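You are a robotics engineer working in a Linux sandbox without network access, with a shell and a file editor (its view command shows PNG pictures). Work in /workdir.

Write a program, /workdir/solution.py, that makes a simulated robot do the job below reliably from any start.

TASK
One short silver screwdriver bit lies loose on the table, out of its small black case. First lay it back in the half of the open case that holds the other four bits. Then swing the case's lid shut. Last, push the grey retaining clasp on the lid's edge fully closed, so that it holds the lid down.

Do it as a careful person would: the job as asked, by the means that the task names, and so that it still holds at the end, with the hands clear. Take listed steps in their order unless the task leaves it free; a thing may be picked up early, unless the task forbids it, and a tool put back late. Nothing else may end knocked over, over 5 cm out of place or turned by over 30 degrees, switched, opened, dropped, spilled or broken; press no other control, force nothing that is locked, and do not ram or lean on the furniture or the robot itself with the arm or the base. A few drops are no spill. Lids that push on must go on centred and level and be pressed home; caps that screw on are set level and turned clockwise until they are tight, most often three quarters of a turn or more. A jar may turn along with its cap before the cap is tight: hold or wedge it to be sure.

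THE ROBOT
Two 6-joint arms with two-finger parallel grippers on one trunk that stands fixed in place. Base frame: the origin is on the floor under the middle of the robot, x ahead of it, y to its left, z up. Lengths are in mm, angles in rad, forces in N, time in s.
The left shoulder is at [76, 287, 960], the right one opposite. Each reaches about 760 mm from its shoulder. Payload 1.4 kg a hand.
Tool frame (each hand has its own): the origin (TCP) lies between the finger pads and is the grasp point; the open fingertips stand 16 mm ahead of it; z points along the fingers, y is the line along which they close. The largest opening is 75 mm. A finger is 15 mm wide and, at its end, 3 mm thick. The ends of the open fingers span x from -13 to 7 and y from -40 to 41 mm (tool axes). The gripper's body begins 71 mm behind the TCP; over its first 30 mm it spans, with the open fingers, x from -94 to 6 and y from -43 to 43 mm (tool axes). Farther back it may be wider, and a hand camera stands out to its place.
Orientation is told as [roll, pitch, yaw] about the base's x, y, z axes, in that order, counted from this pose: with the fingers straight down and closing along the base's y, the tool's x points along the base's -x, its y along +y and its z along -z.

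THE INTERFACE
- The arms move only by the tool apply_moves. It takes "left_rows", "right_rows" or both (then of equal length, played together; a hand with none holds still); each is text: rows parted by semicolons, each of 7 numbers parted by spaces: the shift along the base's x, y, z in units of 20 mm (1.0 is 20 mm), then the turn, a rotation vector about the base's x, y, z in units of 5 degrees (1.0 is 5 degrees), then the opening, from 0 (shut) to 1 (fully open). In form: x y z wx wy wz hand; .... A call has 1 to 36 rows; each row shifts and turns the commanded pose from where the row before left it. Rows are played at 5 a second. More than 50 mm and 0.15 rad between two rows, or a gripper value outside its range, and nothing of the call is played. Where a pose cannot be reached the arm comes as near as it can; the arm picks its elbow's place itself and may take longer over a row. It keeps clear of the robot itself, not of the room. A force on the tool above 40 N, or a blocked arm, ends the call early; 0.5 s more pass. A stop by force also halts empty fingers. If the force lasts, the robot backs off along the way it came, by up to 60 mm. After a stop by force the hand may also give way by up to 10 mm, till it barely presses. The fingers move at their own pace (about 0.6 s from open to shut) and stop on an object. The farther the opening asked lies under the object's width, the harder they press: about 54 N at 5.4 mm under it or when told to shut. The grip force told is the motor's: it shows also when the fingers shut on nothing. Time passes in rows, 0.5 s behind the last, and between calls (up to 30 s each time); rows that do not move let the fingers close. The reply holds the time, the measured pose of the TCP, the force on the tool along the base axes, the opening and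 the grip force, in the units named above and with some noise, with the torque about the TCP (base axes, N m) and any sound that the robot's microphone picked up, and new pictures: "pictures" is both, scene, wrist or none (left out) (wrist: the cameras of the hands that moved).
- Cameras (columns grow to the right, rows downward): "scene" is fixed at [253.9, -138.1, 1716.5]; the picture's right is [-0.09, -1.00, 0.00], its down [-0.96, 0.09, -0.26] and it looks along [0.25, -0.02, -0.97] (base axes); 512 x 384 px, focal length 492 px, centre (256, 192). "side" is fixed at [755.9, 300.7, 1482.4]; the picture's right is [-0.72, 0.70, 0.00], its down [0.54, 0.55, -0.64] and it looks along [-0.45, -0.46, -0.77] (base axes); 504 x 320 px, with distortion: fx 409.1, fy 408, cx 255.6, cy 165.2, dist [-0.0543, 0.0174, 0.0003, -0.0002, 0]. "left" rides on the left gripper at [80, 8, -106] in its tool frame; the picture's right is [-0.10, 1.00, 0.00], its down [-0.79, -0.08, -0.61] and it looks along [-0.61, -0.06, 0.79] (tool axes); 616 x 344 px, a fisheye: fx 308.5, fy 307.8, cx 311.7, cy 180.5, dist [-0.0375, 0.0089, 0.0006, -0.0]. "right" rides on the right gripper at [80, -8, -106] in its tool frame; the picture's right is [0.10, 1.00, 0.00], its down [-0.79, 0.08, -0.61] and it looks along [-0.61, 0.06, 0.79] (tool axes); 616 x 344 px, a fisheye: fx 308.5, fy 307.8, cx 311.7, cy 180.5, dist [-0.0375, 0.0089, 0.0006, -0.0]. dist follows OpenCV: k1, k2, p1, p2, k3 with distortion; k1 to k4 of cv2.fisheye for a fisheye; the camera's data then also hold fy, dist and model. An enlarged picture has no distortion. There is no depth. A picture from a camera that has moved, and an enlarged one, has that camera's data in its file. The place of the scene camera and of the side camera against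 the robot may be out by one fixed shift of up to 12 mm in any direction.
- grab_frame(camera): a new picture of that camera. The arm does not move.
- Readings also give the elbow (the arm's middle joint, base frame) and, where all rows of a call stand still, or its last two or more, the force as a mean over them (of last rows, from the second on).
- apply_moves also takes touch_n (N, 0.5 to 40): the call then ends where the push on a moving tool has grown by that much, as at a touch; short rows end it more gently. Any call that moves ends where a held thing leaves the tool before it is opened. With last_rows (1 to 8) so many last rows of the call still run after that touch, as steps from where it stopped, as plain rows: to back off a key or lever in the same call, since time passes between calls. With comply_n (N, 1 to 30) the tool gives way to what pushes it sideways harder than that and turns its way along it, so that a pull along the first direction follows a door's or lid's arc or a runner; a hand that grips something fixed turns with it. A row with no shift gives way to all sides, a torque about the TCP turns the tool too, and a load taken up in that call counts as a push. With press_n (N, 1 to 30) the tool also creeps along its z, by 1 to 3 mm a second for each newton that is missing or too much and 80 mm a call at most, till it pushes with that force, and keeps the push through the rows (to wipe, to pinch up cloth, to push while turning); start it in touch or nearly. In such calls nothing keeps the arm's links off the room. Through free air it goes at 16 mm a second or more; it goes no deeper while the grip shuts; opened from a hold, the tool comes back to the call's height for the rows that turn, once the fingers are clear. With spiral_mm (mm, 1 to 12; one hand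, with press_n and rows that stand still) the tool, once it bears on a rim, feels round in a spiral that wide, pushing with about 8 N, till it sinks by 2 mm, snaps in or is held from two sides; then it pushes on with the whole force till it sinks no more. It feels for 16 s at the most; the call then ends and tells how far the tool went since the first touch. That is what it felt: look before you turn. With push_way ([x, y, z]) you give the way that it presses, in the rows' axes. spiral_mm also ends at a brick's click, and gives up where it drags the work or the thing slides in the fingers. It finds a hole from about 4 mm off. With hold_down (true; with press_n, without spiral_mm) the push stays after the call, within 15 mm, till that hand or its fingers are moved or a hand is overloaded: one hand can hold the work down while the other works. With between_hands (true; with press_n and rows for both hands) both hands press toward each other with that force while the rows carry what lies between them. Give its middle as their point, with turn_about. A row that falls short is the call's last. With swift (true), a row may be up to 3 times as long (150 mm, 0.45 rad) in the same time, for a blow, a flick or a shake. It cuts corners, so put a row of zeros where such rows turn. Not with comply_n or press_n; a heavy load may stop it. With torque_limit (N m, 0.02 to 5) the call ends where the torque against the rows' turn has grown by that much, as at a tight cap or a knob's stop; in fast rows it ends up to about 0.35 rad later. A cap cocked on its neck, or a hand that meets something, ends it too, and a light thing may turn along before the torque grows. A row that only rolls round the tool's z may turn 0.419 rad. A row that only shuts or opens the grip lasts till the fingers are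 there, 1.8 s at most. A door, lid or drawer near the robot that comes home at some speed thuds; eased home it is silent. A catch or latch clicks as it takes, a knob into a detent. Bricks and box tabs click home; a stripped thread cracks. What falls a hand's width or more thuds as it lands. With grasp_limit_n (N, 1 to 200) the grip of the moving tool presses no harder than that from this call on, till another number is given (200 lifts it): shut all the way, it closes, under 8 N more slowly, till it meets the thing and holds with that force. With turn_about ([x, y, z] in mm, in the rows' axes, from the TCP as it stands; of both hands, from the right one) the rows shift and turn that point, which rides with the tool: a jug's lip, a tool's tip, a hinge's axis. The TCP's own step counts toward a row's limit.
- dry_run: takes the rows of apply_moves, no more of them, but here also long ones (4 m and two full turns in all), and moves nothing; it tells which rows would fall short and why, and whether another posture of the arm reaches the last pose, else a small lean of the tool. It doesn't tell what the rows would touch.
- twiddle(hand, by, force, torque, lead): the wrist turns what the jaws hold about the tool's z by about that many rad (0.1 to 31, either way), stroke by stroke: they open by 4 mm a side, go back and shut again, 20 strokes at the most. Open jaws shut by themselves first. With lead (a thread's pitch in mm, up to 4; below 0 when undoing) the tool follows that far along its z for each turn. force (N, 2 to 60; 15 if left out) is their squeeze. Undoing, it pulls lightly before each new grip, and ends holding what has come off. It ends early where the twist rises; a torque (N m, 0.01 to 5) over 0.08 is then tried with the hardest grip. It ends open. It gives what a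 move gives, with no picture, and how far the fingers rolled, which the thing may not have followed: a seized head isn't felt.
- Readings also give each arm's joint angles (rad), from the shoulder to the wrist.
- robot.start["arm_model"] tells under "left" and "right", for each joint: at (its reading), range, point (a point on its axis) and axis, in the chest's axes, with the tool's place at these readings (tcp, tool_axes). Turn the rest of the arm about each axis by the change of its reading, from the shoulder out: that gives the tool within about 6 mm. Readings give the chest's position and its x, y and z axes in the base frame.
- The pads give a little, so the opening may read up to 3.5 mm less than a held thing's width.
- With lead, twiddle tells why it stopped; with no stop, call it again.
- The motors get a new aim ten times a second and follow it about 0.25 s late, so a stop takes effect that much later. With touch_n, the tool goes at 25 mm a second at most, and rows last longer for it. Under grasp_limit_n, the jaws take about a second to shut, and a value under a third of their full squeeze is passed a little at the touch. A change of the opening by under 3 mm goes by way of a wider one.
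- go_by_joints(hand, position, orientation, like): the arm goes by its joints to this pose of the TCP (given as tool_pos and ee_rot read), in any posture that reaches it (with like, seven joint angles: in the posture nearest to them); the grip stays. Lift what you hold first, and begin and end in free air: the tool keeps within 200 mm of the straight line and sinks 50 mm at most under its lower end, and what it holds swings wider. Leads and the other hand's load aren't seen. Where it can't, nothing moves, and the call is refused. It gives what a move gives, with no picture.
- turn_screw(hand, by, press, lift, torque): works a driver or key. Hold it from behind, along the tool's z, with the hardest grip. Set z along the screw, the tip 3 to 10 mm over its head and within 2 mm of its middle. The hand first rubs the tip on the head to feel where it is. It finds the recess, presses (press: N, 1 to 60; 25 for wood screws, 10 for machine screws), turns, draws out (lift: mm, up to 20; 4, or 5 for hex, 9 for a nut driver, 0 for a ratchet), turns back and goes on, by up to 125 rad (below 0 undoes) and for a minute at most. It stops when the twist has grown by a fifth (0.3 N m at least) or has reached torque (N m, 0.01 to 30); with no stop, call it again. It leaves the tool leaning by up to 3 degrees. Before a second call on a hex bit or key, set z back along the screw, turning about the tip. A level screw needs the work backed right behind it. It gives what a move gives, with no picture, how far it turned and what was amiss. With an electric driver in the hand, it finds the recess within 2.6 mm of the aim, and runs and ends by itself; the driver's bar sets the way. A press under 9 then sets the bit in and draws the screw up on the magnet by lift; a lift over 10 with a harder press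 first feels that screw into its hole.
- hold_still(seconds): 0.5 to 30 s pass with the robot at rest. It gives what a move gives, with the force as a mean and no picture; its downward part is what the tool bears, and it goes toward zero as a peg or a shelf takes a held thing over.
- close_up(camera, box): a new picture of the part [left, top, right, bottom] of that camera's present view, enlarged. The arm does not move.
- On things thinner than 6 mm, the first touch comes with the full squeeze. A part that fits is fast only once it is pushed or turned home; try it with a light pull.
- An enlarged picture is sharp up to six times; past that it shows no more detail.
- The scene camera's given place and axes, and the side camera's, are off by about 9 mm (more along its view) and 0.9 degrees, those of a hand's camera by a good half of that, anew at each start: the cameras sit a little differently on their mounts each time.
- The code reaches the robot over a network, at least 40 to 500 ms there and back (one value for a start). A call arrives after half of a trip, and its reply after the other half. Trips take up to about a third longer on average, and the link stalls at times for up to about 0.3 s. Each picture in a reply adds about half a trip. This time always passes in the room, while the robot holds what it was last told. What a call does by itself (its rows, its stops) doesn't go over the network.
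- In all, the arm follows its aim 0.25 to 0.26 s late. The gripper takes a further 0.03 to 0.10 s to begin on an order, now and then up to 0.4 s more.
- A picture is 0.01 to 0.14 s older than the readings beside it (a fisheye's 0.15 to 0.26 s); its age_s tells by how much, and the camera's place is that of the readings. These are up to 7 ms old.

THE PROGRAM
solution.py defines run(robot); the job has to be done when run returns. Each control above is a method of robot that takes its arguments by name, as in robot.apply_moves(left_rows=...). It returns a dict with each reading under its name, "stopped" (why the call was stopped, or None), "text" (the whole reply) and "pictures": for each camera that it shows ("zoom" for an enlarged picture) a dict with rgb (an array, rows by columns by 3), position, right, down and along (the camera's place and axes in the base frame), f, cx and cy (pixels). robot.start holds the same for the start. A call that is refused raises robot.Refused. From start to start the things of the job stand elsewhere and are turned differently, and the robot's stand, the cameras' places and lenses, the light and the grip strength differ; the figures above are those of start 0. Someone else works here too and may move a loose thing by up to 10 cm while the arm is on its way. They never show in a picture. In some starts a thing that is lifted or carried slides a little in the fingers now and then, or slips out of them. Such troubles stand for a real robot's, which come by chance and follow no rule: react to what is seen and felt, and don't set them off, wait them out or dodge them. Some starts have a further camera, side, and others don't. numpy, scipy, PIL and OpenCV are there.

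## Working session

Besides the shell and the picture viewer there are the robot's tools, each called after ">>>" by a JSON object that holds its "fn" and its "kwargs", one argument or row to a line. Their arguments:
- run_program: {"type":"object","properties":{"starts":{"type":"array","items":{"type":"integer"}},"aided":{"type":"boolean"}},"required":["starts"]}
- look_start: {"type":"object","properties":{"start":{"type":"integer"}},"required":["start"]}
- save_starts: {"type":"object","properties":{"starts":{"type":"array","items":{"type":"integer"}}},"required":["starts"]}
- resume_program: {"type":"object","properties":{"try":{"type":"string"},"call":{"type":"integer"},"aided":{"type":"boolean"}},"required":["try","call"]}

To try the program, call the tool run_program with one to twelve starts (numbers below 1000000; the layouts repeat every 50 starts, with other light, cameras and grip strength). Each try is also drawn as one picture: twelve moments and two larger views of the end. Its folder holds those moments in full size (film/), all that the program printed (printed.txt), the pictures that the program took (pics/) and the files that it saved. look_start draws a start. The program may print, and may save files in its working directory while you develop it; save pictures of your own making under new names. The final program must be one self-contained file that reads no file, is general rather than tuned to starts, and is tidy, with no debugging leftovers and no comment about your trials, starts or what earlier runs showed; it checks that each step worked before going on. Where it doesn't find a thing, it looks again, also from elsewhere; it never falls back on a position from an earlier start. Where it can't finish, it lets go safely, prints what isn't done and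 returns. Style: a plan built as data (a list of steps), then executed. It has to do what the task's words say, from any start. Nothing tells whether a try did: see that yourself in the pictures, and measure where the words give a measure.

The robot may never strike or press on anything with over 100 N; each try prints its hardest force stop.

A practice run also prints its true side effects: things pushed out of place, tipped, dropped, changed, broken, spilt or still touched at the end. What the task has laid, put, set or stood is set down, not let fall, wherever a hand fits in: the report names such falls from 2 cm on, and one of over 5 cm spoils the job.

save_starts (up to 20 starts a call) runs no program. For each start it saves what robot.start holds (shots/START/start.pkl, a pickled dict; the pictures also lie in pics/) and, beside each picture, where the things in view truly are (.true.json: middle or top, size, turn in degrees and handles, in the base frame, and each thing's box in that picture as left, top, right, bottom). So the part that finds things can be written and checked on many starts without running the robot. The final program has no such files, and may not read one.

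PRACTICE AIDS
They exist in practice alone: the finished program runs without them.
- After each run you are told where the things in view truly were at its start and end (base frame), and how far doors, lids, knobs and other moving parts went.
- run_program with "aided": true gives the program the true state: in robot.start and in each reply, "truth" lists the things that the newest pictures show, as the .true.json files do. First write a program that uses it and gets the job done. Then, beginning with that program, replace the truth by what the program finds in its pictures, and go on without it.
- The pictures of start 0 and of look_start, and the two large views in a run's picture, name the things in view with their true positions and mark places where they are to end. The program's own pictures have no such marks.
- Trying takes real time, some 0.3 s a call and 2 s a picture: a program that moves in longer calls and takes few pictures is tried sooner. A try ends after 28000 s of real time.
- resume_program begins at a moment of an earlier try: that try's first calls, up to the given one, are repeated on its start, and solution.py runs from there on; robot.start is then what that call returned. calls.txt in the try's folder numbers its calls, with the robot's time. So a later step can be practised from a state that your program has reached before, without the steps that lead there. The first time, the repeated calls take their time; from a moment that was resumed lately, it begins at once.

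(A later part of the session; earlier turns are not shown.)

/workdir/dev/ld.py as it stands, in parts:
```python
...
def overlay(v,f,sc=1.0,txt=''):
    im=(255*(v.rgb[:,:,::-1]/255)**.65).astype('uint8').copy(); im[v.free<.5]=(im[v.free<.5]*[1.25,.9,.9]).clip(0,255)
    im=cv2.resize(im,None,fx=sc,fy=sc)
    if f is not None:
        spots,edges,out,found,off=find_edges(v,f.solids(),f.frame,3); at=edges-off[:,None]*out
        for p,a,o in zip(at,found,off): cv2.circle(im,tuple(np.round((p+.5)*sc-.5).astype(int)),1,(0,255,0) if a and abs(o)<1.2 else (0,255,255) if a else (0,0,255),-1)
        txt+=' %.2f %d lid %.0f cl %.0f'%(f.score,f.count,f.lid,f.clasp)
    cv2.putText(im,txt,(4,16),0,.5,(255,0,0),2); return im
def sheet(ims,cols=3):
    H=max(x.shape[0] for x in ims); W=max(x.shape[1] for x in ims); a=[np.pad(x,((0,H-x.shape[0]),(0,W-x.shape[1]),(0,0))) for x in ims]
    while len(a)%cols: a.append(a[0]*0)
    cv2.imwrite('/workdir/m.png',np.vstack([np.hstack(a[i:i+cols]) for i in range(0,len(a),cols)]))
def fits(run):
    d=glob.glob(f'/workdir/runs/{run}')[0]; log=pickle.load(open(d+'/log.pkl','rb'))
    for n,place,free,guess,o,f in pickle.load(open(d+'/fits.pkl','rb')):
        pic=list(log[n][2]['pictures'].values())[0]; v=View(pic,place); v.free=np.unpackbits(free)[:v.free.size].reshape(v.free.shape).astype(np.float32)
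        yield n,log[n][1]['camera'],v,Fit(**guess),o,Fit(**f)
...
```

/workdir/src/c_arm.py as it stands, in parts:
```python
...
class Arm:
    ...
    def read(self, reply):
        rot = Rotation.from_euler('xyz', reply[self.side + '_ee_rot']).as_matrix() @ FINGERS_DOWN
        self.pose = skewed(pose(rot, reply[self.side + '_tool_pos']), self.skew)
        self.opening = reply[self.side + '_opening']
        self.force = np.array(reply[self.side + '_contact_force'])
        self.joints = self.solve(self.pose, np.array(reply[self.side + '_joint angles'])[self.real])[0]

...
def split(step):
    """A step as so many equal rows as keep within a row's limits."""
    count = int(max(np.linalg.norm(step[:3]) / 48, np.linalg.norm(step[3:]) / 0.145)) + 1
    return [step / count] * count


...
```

>>> {"fn": "run_program", "kwargs": {
  "starts": [102,109,111,113,110],
  "aided": true
}}

```text
start 102: the program ran to its end; ended at 260 s after 188 calls; force stops 0; side effects: none; picture: runs/019_start102/film.png
truly, at the start (base frame, mm): narrow slotted bit middle [471.0, -227.0, 803.0], turned 137.0 degrees; bit case top [550.0, 0.0, 803.0], turned -90.0 degrees; bit case lid middle [550.0, 69.0, 805.0], turned to -0.0 degrees (shut 180.0, open 0.0); bit case clasp middle [550.0, 114.0, 815.0], turned to -0.0 degrees (shut 90.0, open 0.0); small cross-head bit middle [535.0, 0.0, 807.0], turned -90.0 degrees; wide slotted bit middle [550.0, 0.0, 807.0], turned -90.0 degrees; bit case middle [550.0, -2.0, 809.0], turned -90.0 degrees; large cross-head bit middle [565.0, 0.0, 807.0], turned -90.0 degrees; hex bit middle [580.0, 0.0, 807.0], turned -90.0 degrees
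truly, at the end (base frame, mm): narrow slotted bit middle [517.0, 10.0, 807.0], turned -84.0 degrees; bit case top [549.0, 12.0, 803.0], turned -85.0 degrees; bit case lid middle [549.0, 12.0, 831.0], turned to 180.0 degrees (shut 180.0, open 0.0); bit case clasp middle [552.0, -22.0, 810.0], turned to 90.0 degrees (shut 90.0, open 0.0); sanding block middle [680.0, 460.0, 815.0], turned -10.0 degrees; ash test board middle [740.0, 320.0, 821.0], turned 0.0 degrees; guitar tone knob middle [720.0, -283.0, 853.0], turned to 150.0 degrees (shut 0.0, open 300.0); guitar volume knob middle [748.0, -299.0, 853.0], turned to 0.0 degrees (shut 0.0, open 300.0); bit case middle [549.0, 11.0, 809.0], turned -85.0 degrees; yellow felt pad middle [770.0, 540.0, 823.0], turned -90.0 degrees
truly, parts that move: bit case lid turns from 180 (shut) to 0 (open) degrees: -0 at the start, -0 to 180 on the way, 180 at the end; bit case clasp turns from 90 (shut) to 0 (open) degrees: -0 at the start, -0 to 90.1 on the way, 90 at the end; guitar tone knob turns from 0 (shut) to 300 (open) degrees: 150 at the start, 150 to 150 on the way, 150 at the end; guitar volume knob turns from 0 (shut) to 300 (open) degrees: 0 at the start, 0 to 0 on the way, 0 at the end; pickup selector switch turns from -28 (shut) to 28 (open) degrees: -28 at the start, -28 to -28 on the way, -28 at the end; neck pickup slides from -3 (shut) to 2 (open) mm: -0 at the start, -0 to -0 on the way, -0 at the end
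Done: the bit is in the case, the lid is shut and the clasp is closed.

start 109: the program ran to its end; ended at 209 s after 133 calls; force stops 0; side effects: none; picture: runs/019_start109/film.png
truly, at the start (base frame, mm): narrow slotted bit middle [524.0, -110.0, 803.0], turned 23.0 degrees; bit case top [500.0, 50.0, 803.0], turned -90.0 degrees; bit case lid middle [500.0, 119.0, 805.0], turned to -0.0 degrees (shut 180.0, open 0.0); bit case clasp middle [500.0, 164.0, 815.0], turned to -0.0 degrees (shut 90.0, open 0.0); small cross-head bit middle [485.0, 50.0, 807.0], turned -90.0 degrees; wide slotted bit middle [500.0, 50.0, 807.0], turned -90.0 degrees; bit case middle [500.0, 48.0, 809.0], turned -90.0 degrees; large cross-head bit middle [515.0, 50.0, 807.0], turned -90.0 degrees; hex bit middle [530.0, 50.0, 807.0], turned -90.0 degrees
truly, at the end (base frame, mm): narrow slotted bit middle [471.0, 52.0, 807.0], turned 92.0 degrees; bit case top [500.0, 53.0, 803.0], turned -89.0 degrees; bit case lid middle [500.0, 53.0, 831.0], turned to 180.0 degrees (shut 180.0, open 0.0); bit case clasp middle [501.0, 18.0, 810.0], turned to 90.0 degrees (shut 90.0, open 0.0); sanding block middle [630.0, 510.0, 815.0], turned -10.0 degrees; ash test board middle [690.0, 370.0, 821.0], turned 0.0 degrees; bit case middle [500.0, 51.0, 809.0], turned -89.0 degrees; guitar tone knob middle [670.0, -233.0, 853.0], turned to 150.0 degrees (shut 0.0, open 300.0); guitar volume knob middle [698.0, -249.0, 853.0], turned to 0.0 degrees (shut 0.0, open 300.0); pickup selector switch middle [727.0, -263.0, 858.0], turned to -28.0 degrees (shut -28.0, open 28.0); yellow felt pad middle [720.0, 590.0, 823.0], turned -90.0 degrees; large screwdriver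 middle [820.0, -468.0, 817.0], turned 24.0 degrees
truly, parts that move: bit case lid turns from 180 (shut) to 0 (open) degrees: -0 at the start, -0 to 180 on the way, 180 at the end; bit case clasp turns from 90 (shut) to 0 (open) degrees: -0 at the start, -0 to 90.2 on the way, 90 at the end; guitar tone knob turns from 0 (shut) to 300 (open) degrees: 150 at the start, 150 to 150 on the way, 150 at the end; guitar volume knob turns from 0 (shut) to 300 (open) degrees: 0 at the start, 0 to 0 on the way, 0 at the end; pickup selector switch turns from -28 (shut) to 28 (open) degrees: -28 at the start, -28 to -28 on the way, -28 at the end; neck pickup slides from -3 (shut) to 2 (open) mm: -0 at the start, -0 to -0 on the way, -0 at the end
lay the bit in the case: the hand has lost sight of the bit
! 96 None ['heard: thud']
Done: the bit is in the case, the lid is shut and the clasp is closed.

start 111: the program ran to its end; ended at 192 s after 138 calls; force stops 0; side effects: none; picture: runs/019_start111/film.png
truly, at the start (base frame, mm): narrow slotted bit middle [423.0, -214.0, 803.0], turned -95.0 degrees; bit case top [500.0, 0.0, 803.0], turned -90.0 degrees; bit case lid middle [500.0, 69.0, 805.0], turned to -0.0 degrees (shut 180.0, open 0.0); bit case clasp middle [500.0, 114.0, 815.0], turned to -0.0 degrees (shut 90.0, open 0.0); small cross-head bit middle [485.0, 0.0, 807.0], turned -90.0 degrees; wide slotted bit middle [500.0, 0.0, 807.0], turned -90.0 degrees; bit case middle [500.0, -2.0, 809.0], turned -90.0 degrees; large cross-head bit middle [515.0, 0.0, 807.0], turned -90.0 degrees; hex bit middle [530.0, 0.0, 807.0], turned -90.0 degrees
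truly, at the end (base frame, mm): narrow slotted bit middle [472.0, 0.0, 807.0], turned -88.0 degrees; bit case top [500.0, 3.0, 803.0], turned -89.0 degrees; bit case lid middle [500.0, 3.0, 831.0], turned to 180.0 degrees (shut 180.0, open 0.0); bit case clasp middle [500.0, -32.0, 810.0], turned to 90.0 degrees (shut 90.0, open 0.0); sanding block middle [630.0, 460.0, 815.0], turned -10.0 degrees; ash test board middle [690.0, 320.0, 821.0], turned 0.0 degrees; guitar tone knob middle [670.0, -283.0, 853.0], turned to 150.0 degrees (shut 0.0, open 300.0); guitar volume knob middle [698.0, -299.0, 853.0], turned to 0.0 degrees (shut 0.0, open 300.0); pickup selector switch middle [728.0, -313.0, 858.0], turned to -28.0 degrees (shut -28.0, open 28.0); small cross-head bit middle [484.0, 3.0, 807.0], turned -89.0 degrees; yellow felt pad middle [720.0, 540.0, 823.0], turned -90.0 degrees; wide slotted bit middle [499.0, 3.0, 807.0], turned -89.0 degrees; bit case middle [500.0, 1.0, 809.0], turned -89.0 degrees; large cross-head bit middle [515.0, 4.0, 807.0], turned -89.0 degrees; hex bit middle [530.0, 4.0, 807.0], turned -88.0 degrees; large screwdriver middle [820.0, -518.0, 817.0], turned 24.0 degrees
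truly, parts that move: bit case lid turns from 180 (shut) to 0 (open) degrees: -0 at the start, -0 to 180 on the way, 180 at the end; bit case clasp turns from 90 (shut) to 0 (open) degrees: -0 at the start, -0 to 90.8 on the way, 90 at the end; guitar tone knob turns from 0 (shut) to 300 (open) degrees: 150 at the start, 150 to 150 on the way, 150 at the end; guitar volume knob turns from 0 (shut) to 300 (open) degrees: 0 at the start, 0 to 0 on the way, 0 at the end; pickup selector switch turns from -28 (shut) to 28 (open) degrees: -28 at the start, -28 to -28 on the way, -28 at the end
! 91 None ['heard: thud']
Done: the bit is in the case, the lid is shut and the clasp is closed.

start 113: the program ran to its end; ended at 188 s after 119 calls; force stops 0; side effects: none; picture: runs/019_start113/film.png
truly, at the start (base frame, mm): narrow slotted bit middle [486.0, -42.0, 803.0], turned -49.0 degrees; bit case top [500.0, 50.0, 803.0], turned -90.0 degrees; bit case lid middle [500.0, 119.0, 805.0], turned to -0.0 degrees (shut 180.0, open 0.0); bit case clasp middle [500.0, 164.0, 815.0], turned to -0.0 degrees (shut 90.0, open 0.0); small cross-head bit middle [485.0, 50.0, 807.0], turned -90.0 degrees; wide slotted bit middle [500.0, 50.0, 807.0], turned -90.0 degrees; bit case middle [500.0, 48.0, 809.0], turned -90.0 degrees; large cross-head bit middle [515.0, 50.0, 807.0], turned -90.0 degrees; hex bit middle [530.0, 50.0, 807.0], turned -90.0 degrees; guitar tone knob middle [670.0, -233.0, 853.0], turned to 150.0 degrees (shut 0.0, open 300.0)
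truly, at the end (base frame, mm): bit case top [500.0, 53.0, 803.0], turned -89.0 degrees; bit case lid middle [500.0, 53.0, 831.0], turned to 180.0 degrees (shut 180.0, open 0.0); bit case clasp middle [501.0, 18.0, 810.0], turned to 90.0 degrees (shut 90.0, open 0.0); sanding block middle [630.0, 510.0, 815.0], turned -10.0 degrees; ash test board middle [690.0, 370.0, 821.0], turned 0.0 degrees; wide slotted bit middle [500.0, 53.0, 807.0], turned -89.0 degrees; bit case middle [500.0, 51.0, 809.0], turned -89.0 degrees; large cross-head bit middle [515.0, 53.0, 807.0], turned -89.0 degrees; guitar tone knob middle [670.0, -233.0, 853.0], turned to 150.0 degrees (shut 0.0, open 300.0); hex bit middle [530.0, 53.0, 807.0], turned -89.0 degrees; guitar volume knob middle [698.0, -249.0, 853.0], turned to 0.0 degrees (shut 0.0, open 300.0); pickup selector switch middle [727.0, -263.0, 858.0], turned to -28.0 degrees (shut -28.0, open 28.0); yellow felt pad middle [720.0, 590.0, 823.0], turned -90.0 degrees; large screwdriver middle [820.0, -468.0, 817.0], turned 24.0 degrees
truly, parts that move: bit case lid turns from 180 (shut) to 0 (open) degrees: -0 at the start, -0 to 180 on the way, 180 at the end; bit case clasp turns from 90 (shut) to 0 (open) degrees: -0 at the start, -0 to 90.3 on the way, 90 at the end; guitar tone knob turns from 0 (shut) to 300 (open) degrees: 150 at the start, 150 to 150 on the way, 150 at the end; guitar volume knob turns from 0 (shut) to 300 (open) degrees: 0 at the start, 0 to 0 on the way, 0 at the end; pickup selector switch turns from -28 (shut) to 28 (open) degrees: -28 at the start, -28 to -28 on the way, -28 at the end
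! 73 None ['heard: thud']
Done: the bit is in the case, the lid is shut and the clasp is closed.

start 110: the program ran to its end; ended at 195 s after 133 calls; force stops 0; side effects: none; picture: runs/019_start110/film.png
truly, at the start (base frame, mm): narrow slotted bit middle [403.0, -123.0, 803.0], turned -112.0 degrees; bit case top [550.0, -50.0, 803.0], turned -90.0 degrees; bit case lid middle [550.0, 19.0, 805.0], turned to -0.0 degrees (shut 180.0, open 0.0); bit case clasp middle [550.0, 64.0, 815.0], turned to -0.0 degrees (shut 90.0, open 0.0); small cross-head bit middle [535.0, -50.0, 807.0], turned -90.0 degrees; wide slotted bit middle [550.0, -50.0, 807.0], turned -90.0 degrees; bit case middle [550.0, -52.0, 809.0], turned -90.0 degrees; large cross-head bit middle [565.0, -50.0, 807.0], turned -90.0 degrees; hex bit middle [580.0, -50.0, 807.0], turned -90.0 degrees
truly, at the end (base frame, mm): narrow slotted bit middle [520.0, -48.0, 807.0], turned -90.0 degrees; bit case top [550.0, -48.0, 803.0], turned -90.0 degrees; bit case lid middle [550.0, -48.0, 831.0], turned to 180.0 degrees (shut 180.0, open 0.0); bit case clasp middle [550.0, -83.0, 810.0], turned to 90.0 degrees (shut 90.0, open 0.0); sanding block middle [680.0, 410.0, 815.0], turned -10.0 degrees; guitar tone knob middle [720.0, -333.0, 853.0], turned to 150.0 degrees (shut 0.0, open 300.0); ash test board middle [740.0, 270.0, 821.0], turned 0.0 degrees; small cross-head bit middle [535.0, -48.0, 807.0], turned -90.0 degrees; bit case middle [550.0, -50.0, 809.0], turned -90.0 degrees; wide slotted bit middle [550.0, -48.0, 807.0], turned -90.0 degrees; yellow felt pad middle [770.0, 490.0, 823.0], turned -90.0 degrees; large cross-head bit middle [565.0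, -48.0, 807.0], turned -90.0 degrees; hex bit middle [580.0, -48.0, 807.0], turned -90.0 degrees
truly, parts that move: bit case lid turns from 180 (shut) to 0 (open) degrees: -0 at the start, -0 to 180 on the way, 180 at the end; bit case clasp turns from 90 (shut) to 0 (open) degrees: -0 at the start, -0 to 90.2 on the way, 90 at the end; guitar tone knob turns from 0 (shut) to 300 (open) degrees: 150 at the start, 150 to 150 on the way, 150 at the end; guitar volume knob turns from 0 (shut) to 300 (open) degrees: 0 at the start, 0 to 0 on the way, 0 at the end; pickup selector switch turns from -28 (shut) to 28 (open) degrees: -28 at the start, -28 to -28 on the way, -28 at the end
! 92 None ['heard: thud']
Done: the bit is in the case, the lid is shut and the clasp is closed.
```

```bash
cd /workdir; cp -r src /tmp/src_019; cat runs/019_start102/dbg.txt; cat runs/019_start109/dbg.txt
```

```text
STEP find the case
  case scene [0.64]
  fit 0.96 261 lid 0 clasp -1 [562.7   3.2 805.9] yaw -0
  new shaft 0.15 None
STEP lay the bit in the case
  bit scene 0.58 [ 483.  -226.1  803.2] 140.0
  plan right 0 0 -25 90
  right sees 0.94 157 lid 0 clasp 6 tip [-16.8   2.5  58.5] skew [-0.6  0.3 -1.3]
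  right sees 0.72 114 lid 0 clasp 1 tip [-33.1  -3.7  40.7] skew [-1.5 -0.9 -1.2]
  right sees 0.79 134 lid 0 clasp 1 tip [-31.8   0.4  52.8] skew [-1.5 -1.2 -1.1]
  hand finds bit 0.83
  hand sees bit 0.71 [ 7.6 -2.7 67.8] 137.0 shaft -7.6 (0.65)
  plan right 10 0 -15 90
  hand sees bit 0.81 [ 8.4 -0.5 37.5] 137.0 shaft -7.6 (1.00)
    touch [ 472.9 -230.1  812.8] [-7.2 -1.9  2. ]
    touch [ 474.1 -230.7  803.6] [-0.3  0.3  1.5]
    touch [ 474.7 -230.9  800.7] [1.6 0.7 5.6]
    touch [ 474.8 -231.1  800.4] [-0.7  0.1  7. ]
  hand sees bit 0.77 [ 1.6  0.3 11.9] 137.0 shaft -7.8 (0.99)
  at bit -2.527191333610915 0.3384336381312778 -0.1480867355168705 floor 799.188399919275 800.1715681257775
  hold 5.1
  hold 5.1
  hold 5.0
  held: prior 2.5 1 shaft -4.8 (0.66) beyond 0.17
  right sees 0.93 179 lid 0 clasp -1 tip [-88.3  -3.5  36. ] skew [-1.6 -1.2 -1.4]
  right sees 0.99 138 lid 0 clasp -1 tip [-31.2   4.3  25.1] skew [-1.6 -0.9 -1.3]
  hold 5.0
  held: prior 3.2 1 shaft -4.8 (0.66) beyond 0.18
  right sees 0.96 129 lid 0 clasp -1 tip [-29.7   4.7  13.4] skew [-1.6 -1.  -1.3]
  hold 5.0
  held: prior 3.2 1 shaft -4.8 (0.74) beyond 0.19
  fit 0.96 261 lid 0 clasp -2 [562.7   3.2 805.9] yaw -0
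  new shaft 0.72 (array([-33.,   8.]), 90)
STEP swing the lid shut
  slant right -15
  right sees 0.96 219 lid 0 clasp 0 tip [ 21.3 -41.9  71.1] skew [-2.   1.1 -1.5]
  right sees 0.73 161 lid 0 clasp -0 tip [ 20.9 -23.4  68.5] skew [-2.2  1.  -1.7]
  slant left 10
  left sees 0.95 227 lid 0 clasp 0 tip [-25.4 129.8  60.4] skew [ 2.2 -4.2 -0.1]
  left sees 0.91 210 lid 0 clasp 6 tip [-23.8 119.4  21.7] skew [ 2.9 -4.2  0.1]
  left sees 0.90 210 lid 0 clasp 6 tip [-21.4 120.2  24.8] skew [ 2.8 -4.3 -0.2]
  TRUE stage 50 lid 45.2 clasp 3.0 case [550.0, 0.0, 803.0] -90.0 0
  left sees 0.88 188 lid 45 clasp 6 tip [-20.8  80.   84.7] skew [ 1.5 -4.6  0.1]
  TRUE stage 85 lid 84.2 clasp 3.0 case [550.0, 0.0, 803.0] -90.0 0
  left sees 0.72 154 lid 83 clasp 3 tip [-21.6  34.8 108.6] skew [ 0.5 -4.6  0.2]
  TRUE stage 108 lid 103.9 clasp 3.8 case [550.0, 0.0, 803.0] -90.0 0
  left sees 0.97 188 lid 103 clasp 5 tip [-17.    1.7 122.6] skew [ 0.4 -4.6  0.3]
  TRUE stage 128 lid 137.3 clasp 1.9 case [550.0, 0.0, 803.0] -90.0 0
  right sees 0.86 194 lid 136 clasp -0 tip [ 20.4 -23.9  69. ] skew [-2.3  1.2 -1.5]
  TRUE lowered lid 180.0 clasp 0.0 case [550.0, 2.0, 803.0] -90.0 0
  fit 0.81 110 lid 180 clasp 10 [561.7   4.6 804.1] yaw -0
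  case scene [0.37, 0.61]
  fit 0.82 111 lid 180 clasp 11 [561.7   4.6 804.5] yaw -0
STEP push the clasp closed
  slant left 20
  left sees 0.98 139 lid 180 clasp -1 tip [ 4.2 25.9 69.5] skew [ 0.9 -4.4  0.3]
    touch [560.5  14.3 839.6] [-0.5  0.4  1.4]
    touch [562.   12.8 837. ] [ 1.4 -0.6  2.8]
    touch [562.4  13.  836.8] [-3.   0.7  4.2]
  slant right -15
  right sees 0.91 163 lid 180 clasp -5 tip [ 10.5 -78.6  51.3] skew [-2.4  1.1 -1.4]
  right sees 0.78 108 lid 180 clasp -10 tip [ 19.6 -48.5  27.7] skew [-3.   0.3 -2.8]
  right sees 0.83 116 lid 180 clasp -4 tip [ 23.7 -47.   29.6] skew [-2.9  0.6 -2.3]
  right sees 0.84 122 lid 180 clasp 2 tip [ 21.1 -49.8  29.2] skew [-2.4  0.8 -1.7]
  right sees 0.84 124 lid 176 clasp 8 tip [ 21.1 -49.9  35.8] skew [-6.1  0.8 -1.5]
  TRUE no click yet [ 22.1 -43.9   7.3] lid 180.0 clasp 58.4 case [550.0, 3.0, 803.0] -90.0 0
  TRUE no click yet [ 23.3 -43.3   7.6] lid 180.0 clasp 58.4 case [550.0, 3.0, 803.0] -89.0 0
  TRUE no click yet [ 23.6 -42.    7.6] lid 180.0 clasp 58.7 case [551.0, 4.0, 803.0] -89.0 0
  TRUE no click yet [ 24.1 -33.4   7.5] lid 180.0 clasp 60.2 case [549.0, 12.0, 803.0] -86.0 0
  right sees 0.65 100 lid 180 clasp 44 tip [  2.2 -85.7  43. ] skew [-7.4  1.2 -4.7]
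  TRUE pushed lid 180.0 clasp 60.2 case [549.0, 12.0, 803.0] -86.0 0
  fit 0.80 97 lid 180 clasp 61 [561.4  14.5 805.1] yaw 4
  case scene [0.35, 0.66]
  fit 0.79 96 lid 180 clasp 60 [561.4  14.5 804.9] yaw 4
STEP push the clasp closed
  slant left 15
  left sees 0.99 149 lid 180 clasp 60 tip [ 8.8 33.2 69. ] skew [ 1.3 -4.6  0.2]
    touch [559.1  24.5 844.4] [1.2 0.2 2.2]
    touch [559.6  23.7 838. ] [6.8 0.1 2. ]
    touch [562.3  20.6 837. ] [-3.3  1.5  2.7]
  slant right -25
  right sees 0.68 144 lid 180 clasp 44 tip [ 18.5 -68.4  54.8] skew [-4.9  1.1 -2.1]
  right sees 0.69 114 lid 180 clasp 44 tip [  7.  -72.1  51.5] skew [-4.2  0.7 -1.8]
  right sees 0.77 111 lid 180 clasp 33 tip [ 21.2 -53.   23.7] skew [-2.6  0.9 -2.9]
  right sees 0.73 110 lid 180 clasp 47 tip [ 23.1 -49.3  32.4] skew [-2.3  0.4 -2.7]
  right sees 0.72 106 lid 180 clasp 48 tip [ 22.5 -48.6  27.5] skew [-2.3  0.5 -2.6]
  right sees 0.75 109 lid 183 clasp 59 tip [ 23.5 -46.8  24. ] skew [-0.7  0.6 -2.3]
  TRUE no click yet [ 21.9 -37.4   7.7] lid 180.0 clasp 68.1 case [549.0, 12.0, 803.0] -86.0 0
  TRUE no click yet [ 21.5 -36.2   7.7] lid 180.0 clasp 72.0 case [549.0, 12.0, 803.0] -86.0 0
   ! 176 None ['heard: click']
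  right sees 0.85 112 lid 180 clasp 89 tip [  5.9 -74.1  48.6] skew [-2.4  0.7 -3.2]
  TRUE pushed lid 180.0 clasp 90.0 case [549.0, 12.0, 803.0] -85.0 0
  fit 0.72 60 lid 180 clasp 85 [561.9  14.7 806.3] yaw 5
  case scene [0.33, 0.66]
  fit 0.72 60 lid 180 clasp 85 [561.9  14.7 806.3] yaw 5
Done: the bit is in the case, the lid is shut and the clasp is closed.
STEP find the case
  case scene [0.64]
  fit 1.00 251 lid 0 clasp 0 [503.1  40.3 815.8] yaw -1
  new shaft 0.15 None
STEP lay the bit in the case
  bit scene 0.58 [ 529.3 -121.8  803.2] 19.999999999999996
  plan right 20 0 -5 90
  right sees 0.97 134 lid 0 clasp 5 tip [-20.6 -17.9  49.2] skew [-2.5  0.8 -0.4]
  right sees 1.00 154 lid 0 clasp 1 tip [-29.7  -2.8  46.9] skew [-2.9  1.  -0.4]
  hand finds bit 0.74
  hand sees bit 0.50 [15.6 11.6 68.5] 21.5 shaft -4.9 (0.86)
  plan right 20 0 -5 90
  hand sees bit 0.16 [-6.9 12.8 41.5] 18.5 shaft -2.5 (0.07)
lay the bit in the case: the hand has lost sight of the bit
  fit 1.00 251 lid 0 clasp 0 [503.1  40.4 815.5] yaw -1
  new shaft 0.15 None
STEP lay the bit in the case
  bit scene 0.42 [ 619.8 -126.2  803.2] 9.999999999999998
  plan right 30 0 0 90
  right sees 0.99 162 lid 0 clasp 1 tip [-29.    2.4  50.5] skew [-2.8  0.9 -0.7]
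  hand finds bit 0.56
  hand sees bit 0.46 [29.9 -5.6 72.3] 10.0 shaft -4.8 (0.74)
  plan right 30 0 0 90
  hand sees bit 0.56 [ 9.7  1.1 35.5] 10.0 shaft -6.4 (0.80)
    touch [ 612.1 -111.7  822. ] [ 1.3 -0.9  1.4]
    touch [ 612.6 -111.9  815. ] [0.5 0.6 1.3]
    touch [ 611.6 -112.3  810.3] [3.8 2.1 3.9]
    touch [ 611.6 -112.5  809.8] [1.9 1.7 6.5]
  hand sees bit 0.51 [-5.   2.3 16.6] 10.0 shaft -6.0 (0.58)
  at bit -6.652760033135905 -2.272027315065941 -0.005313777379684988 floor 806.7954651424823 808.2892186571462
  hold 5.6
  hold 5.6
  hold 5.6
  held: prior -6.7 -1 shaft 4.6 (0.31) beyond 0.95
  right sees 0.93 247 lid 0 clasp 4 tip [-91.8  -1.9  32.9] skew [-2.9  1.  -0.5]
  right sees 1.00 162 lid 0 clasp 1 tip [-32.5  -1.4  25.3] skew [-2.9  1.1 -0.4]
  right sees 1.00 157 lid 0 clasp 0 tip [-31.   -3.9  24.6] skew [-2.9  1.  -0.5]
  hold 5.6
  held: prior -3.4 -1 shaft 4.6 (0.40) beyond 0.57
  right sees 1.00 144 lid 0 clasp 0 tip [-29.1  -3.1  11.3] skew [-2.9  1.  -0.4]
  hold 5.6
  held: prior -3.4 -1 shaft 4.6 (0.42) beyond 0.13
  fit 1.00 251 lid 0 clasp -0 [503.3  40.4 816. ] yaw -1
  new shaft 0.61 (array([-29.,  -9.]), 90)
STEP swing the lid shut
  slant right 0
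  right sees 0.95 174 lid 0 clasp 0 tip [ 27.  -41.8  65.1] skew [-2.4  2.  -0.4]
  right sees 0.95 174 lid 0 clasp 0 tip [ 16.3 -45.4  66.7] skew [-2.4  2.2 -0.4]
  right sees 0.87 151 lid 0 clasp -0 tip [ 21.3 -25.2  71.3] skew [-2.5  2.  -0.6]
  slant left 0
  left sees 0.96 216 lid 0 clasp 0 tip [-17.2 142.3  75.9] skew [-2.9  4.7  3.1]
  left sees 0.93 181 lid 0 clasp 7 tip [-26.6 122.5  63. ] skew [-2.6  5.1  3.4]
  left sees 0.87 181 lid 0 clasp 5 tip [-22.  122.2  24.9] skew [-2.6  4.9  3.4]
  TRUE stage 50 lid 42.5 clasp 8.1 case [500.0, 49.0, 803.0] -90.0 0
  left sees 0.91 157 lid 42 clasp 5 tip [-24.3  82.4  84.1] skew [-2.8  5.4  2.6]
  TRUE stage 85 lid 81.0 clasp 8.2 case [500.0, 49.0, 803.0] -90.0 0
  left sees 0.69 130 lid 80 clasp 9 tip [-24.4  37.7 107.2] skew [-2.9  5.8  2.2]
  TRUE stage 108 lid 106.2 clasp 8.3 case [500.0, 49.0, 803.0] -90.0 0
  left sees 0.98 183 lid 104 clasp 11 tip [-23.2   2.7 111.1] skew [-2.8  5.9  1.9]
  TRUE stage 128 lid 135.7 clasp 6.6 case [500.0, 49.0, 803.0] -90.0 0
  right sees 0.96 200 lid 135 clasp -0 tip [ 21.5 -23.9  71.1] skew [-2.4  2.  -0.9]
! 96 None ['heard: thud']
  TRUE lowered lid 180.0 clasp 1.4 case [500.0, 52.0, 803.0] -89.0 0
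  fit 0.88 96 lid 180 clasp -10 [501.8  41.  821.2] yaw 1
STEP push the clasp closed
  slant left 0
  left sees 0.96 165 lid 180 clasp 2 tip [ 6.5 42.3 73.6] skew [-1.6  5.4  3. ]
  left sees 0.80 140 lid 180 clasp 5 tip [ 3.3 27.  73.7] skew [0.3 5.1 3.7]
    touch [503.1  57.9 833.1] [4.9 0.3 1.6]
    touch [507.1  57.5 832.4] [-10.5   1.1   1.8]
  slant right 0
  right sees 0.94 95 lid 180 clasp -10 tip [  9.5 -77.8  48.6] skew [-2.3  1.9 -0.2]
  right sees 0.91 82 lid 180 clasp -10 tip [ 20.8 -49.8  30. ] skew [-3.2  1.5 -1.3]
  right sees 0.98 91 lid 178 clasp -10 tip [ 21.5 -50.4  31.9] skew [-4.3  1.8 -0.6]
  TRUE no click yet [ 25.5 -37.2   9.3] lid 180.0 clasp 75.2 case [500.0, 53.0, 803.0] -88.0 0
   ! 123 None ['heard: click']
  right sees 0.81 114 lid 180 clasp 92 tip [  5.1 -69.8  44. ] skew [-3.5  1.8 -0.9]
  TRUE pushed lid 180.0 clasp 90.0 case [500.0, 53.0, 803.0] -89.0 0
  fit 0.87 88 lid 180 clasp 88 [502.5  42.1 819. ] yaw 1
Done: the bit is in the case, the lid is shut and the clasp is closed.
```

```bash
cd /workdir; cat > dev/t30.py <<'EOF'
exec(open('dev/ld.py').read())
ims=[]
for run in sys.argv[2:]:
  for n,cam,v,g,o,f in fits(run):
    if f.lid>170 and cam in sys.argv[1].split(','): ims.append(overlay(v,f,.75,f'{run[9:]} {n}'))
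sheet(ims[:16],4)
EOF
python3 dev/t30.py right 019_start102
```

```text
(no output)
```

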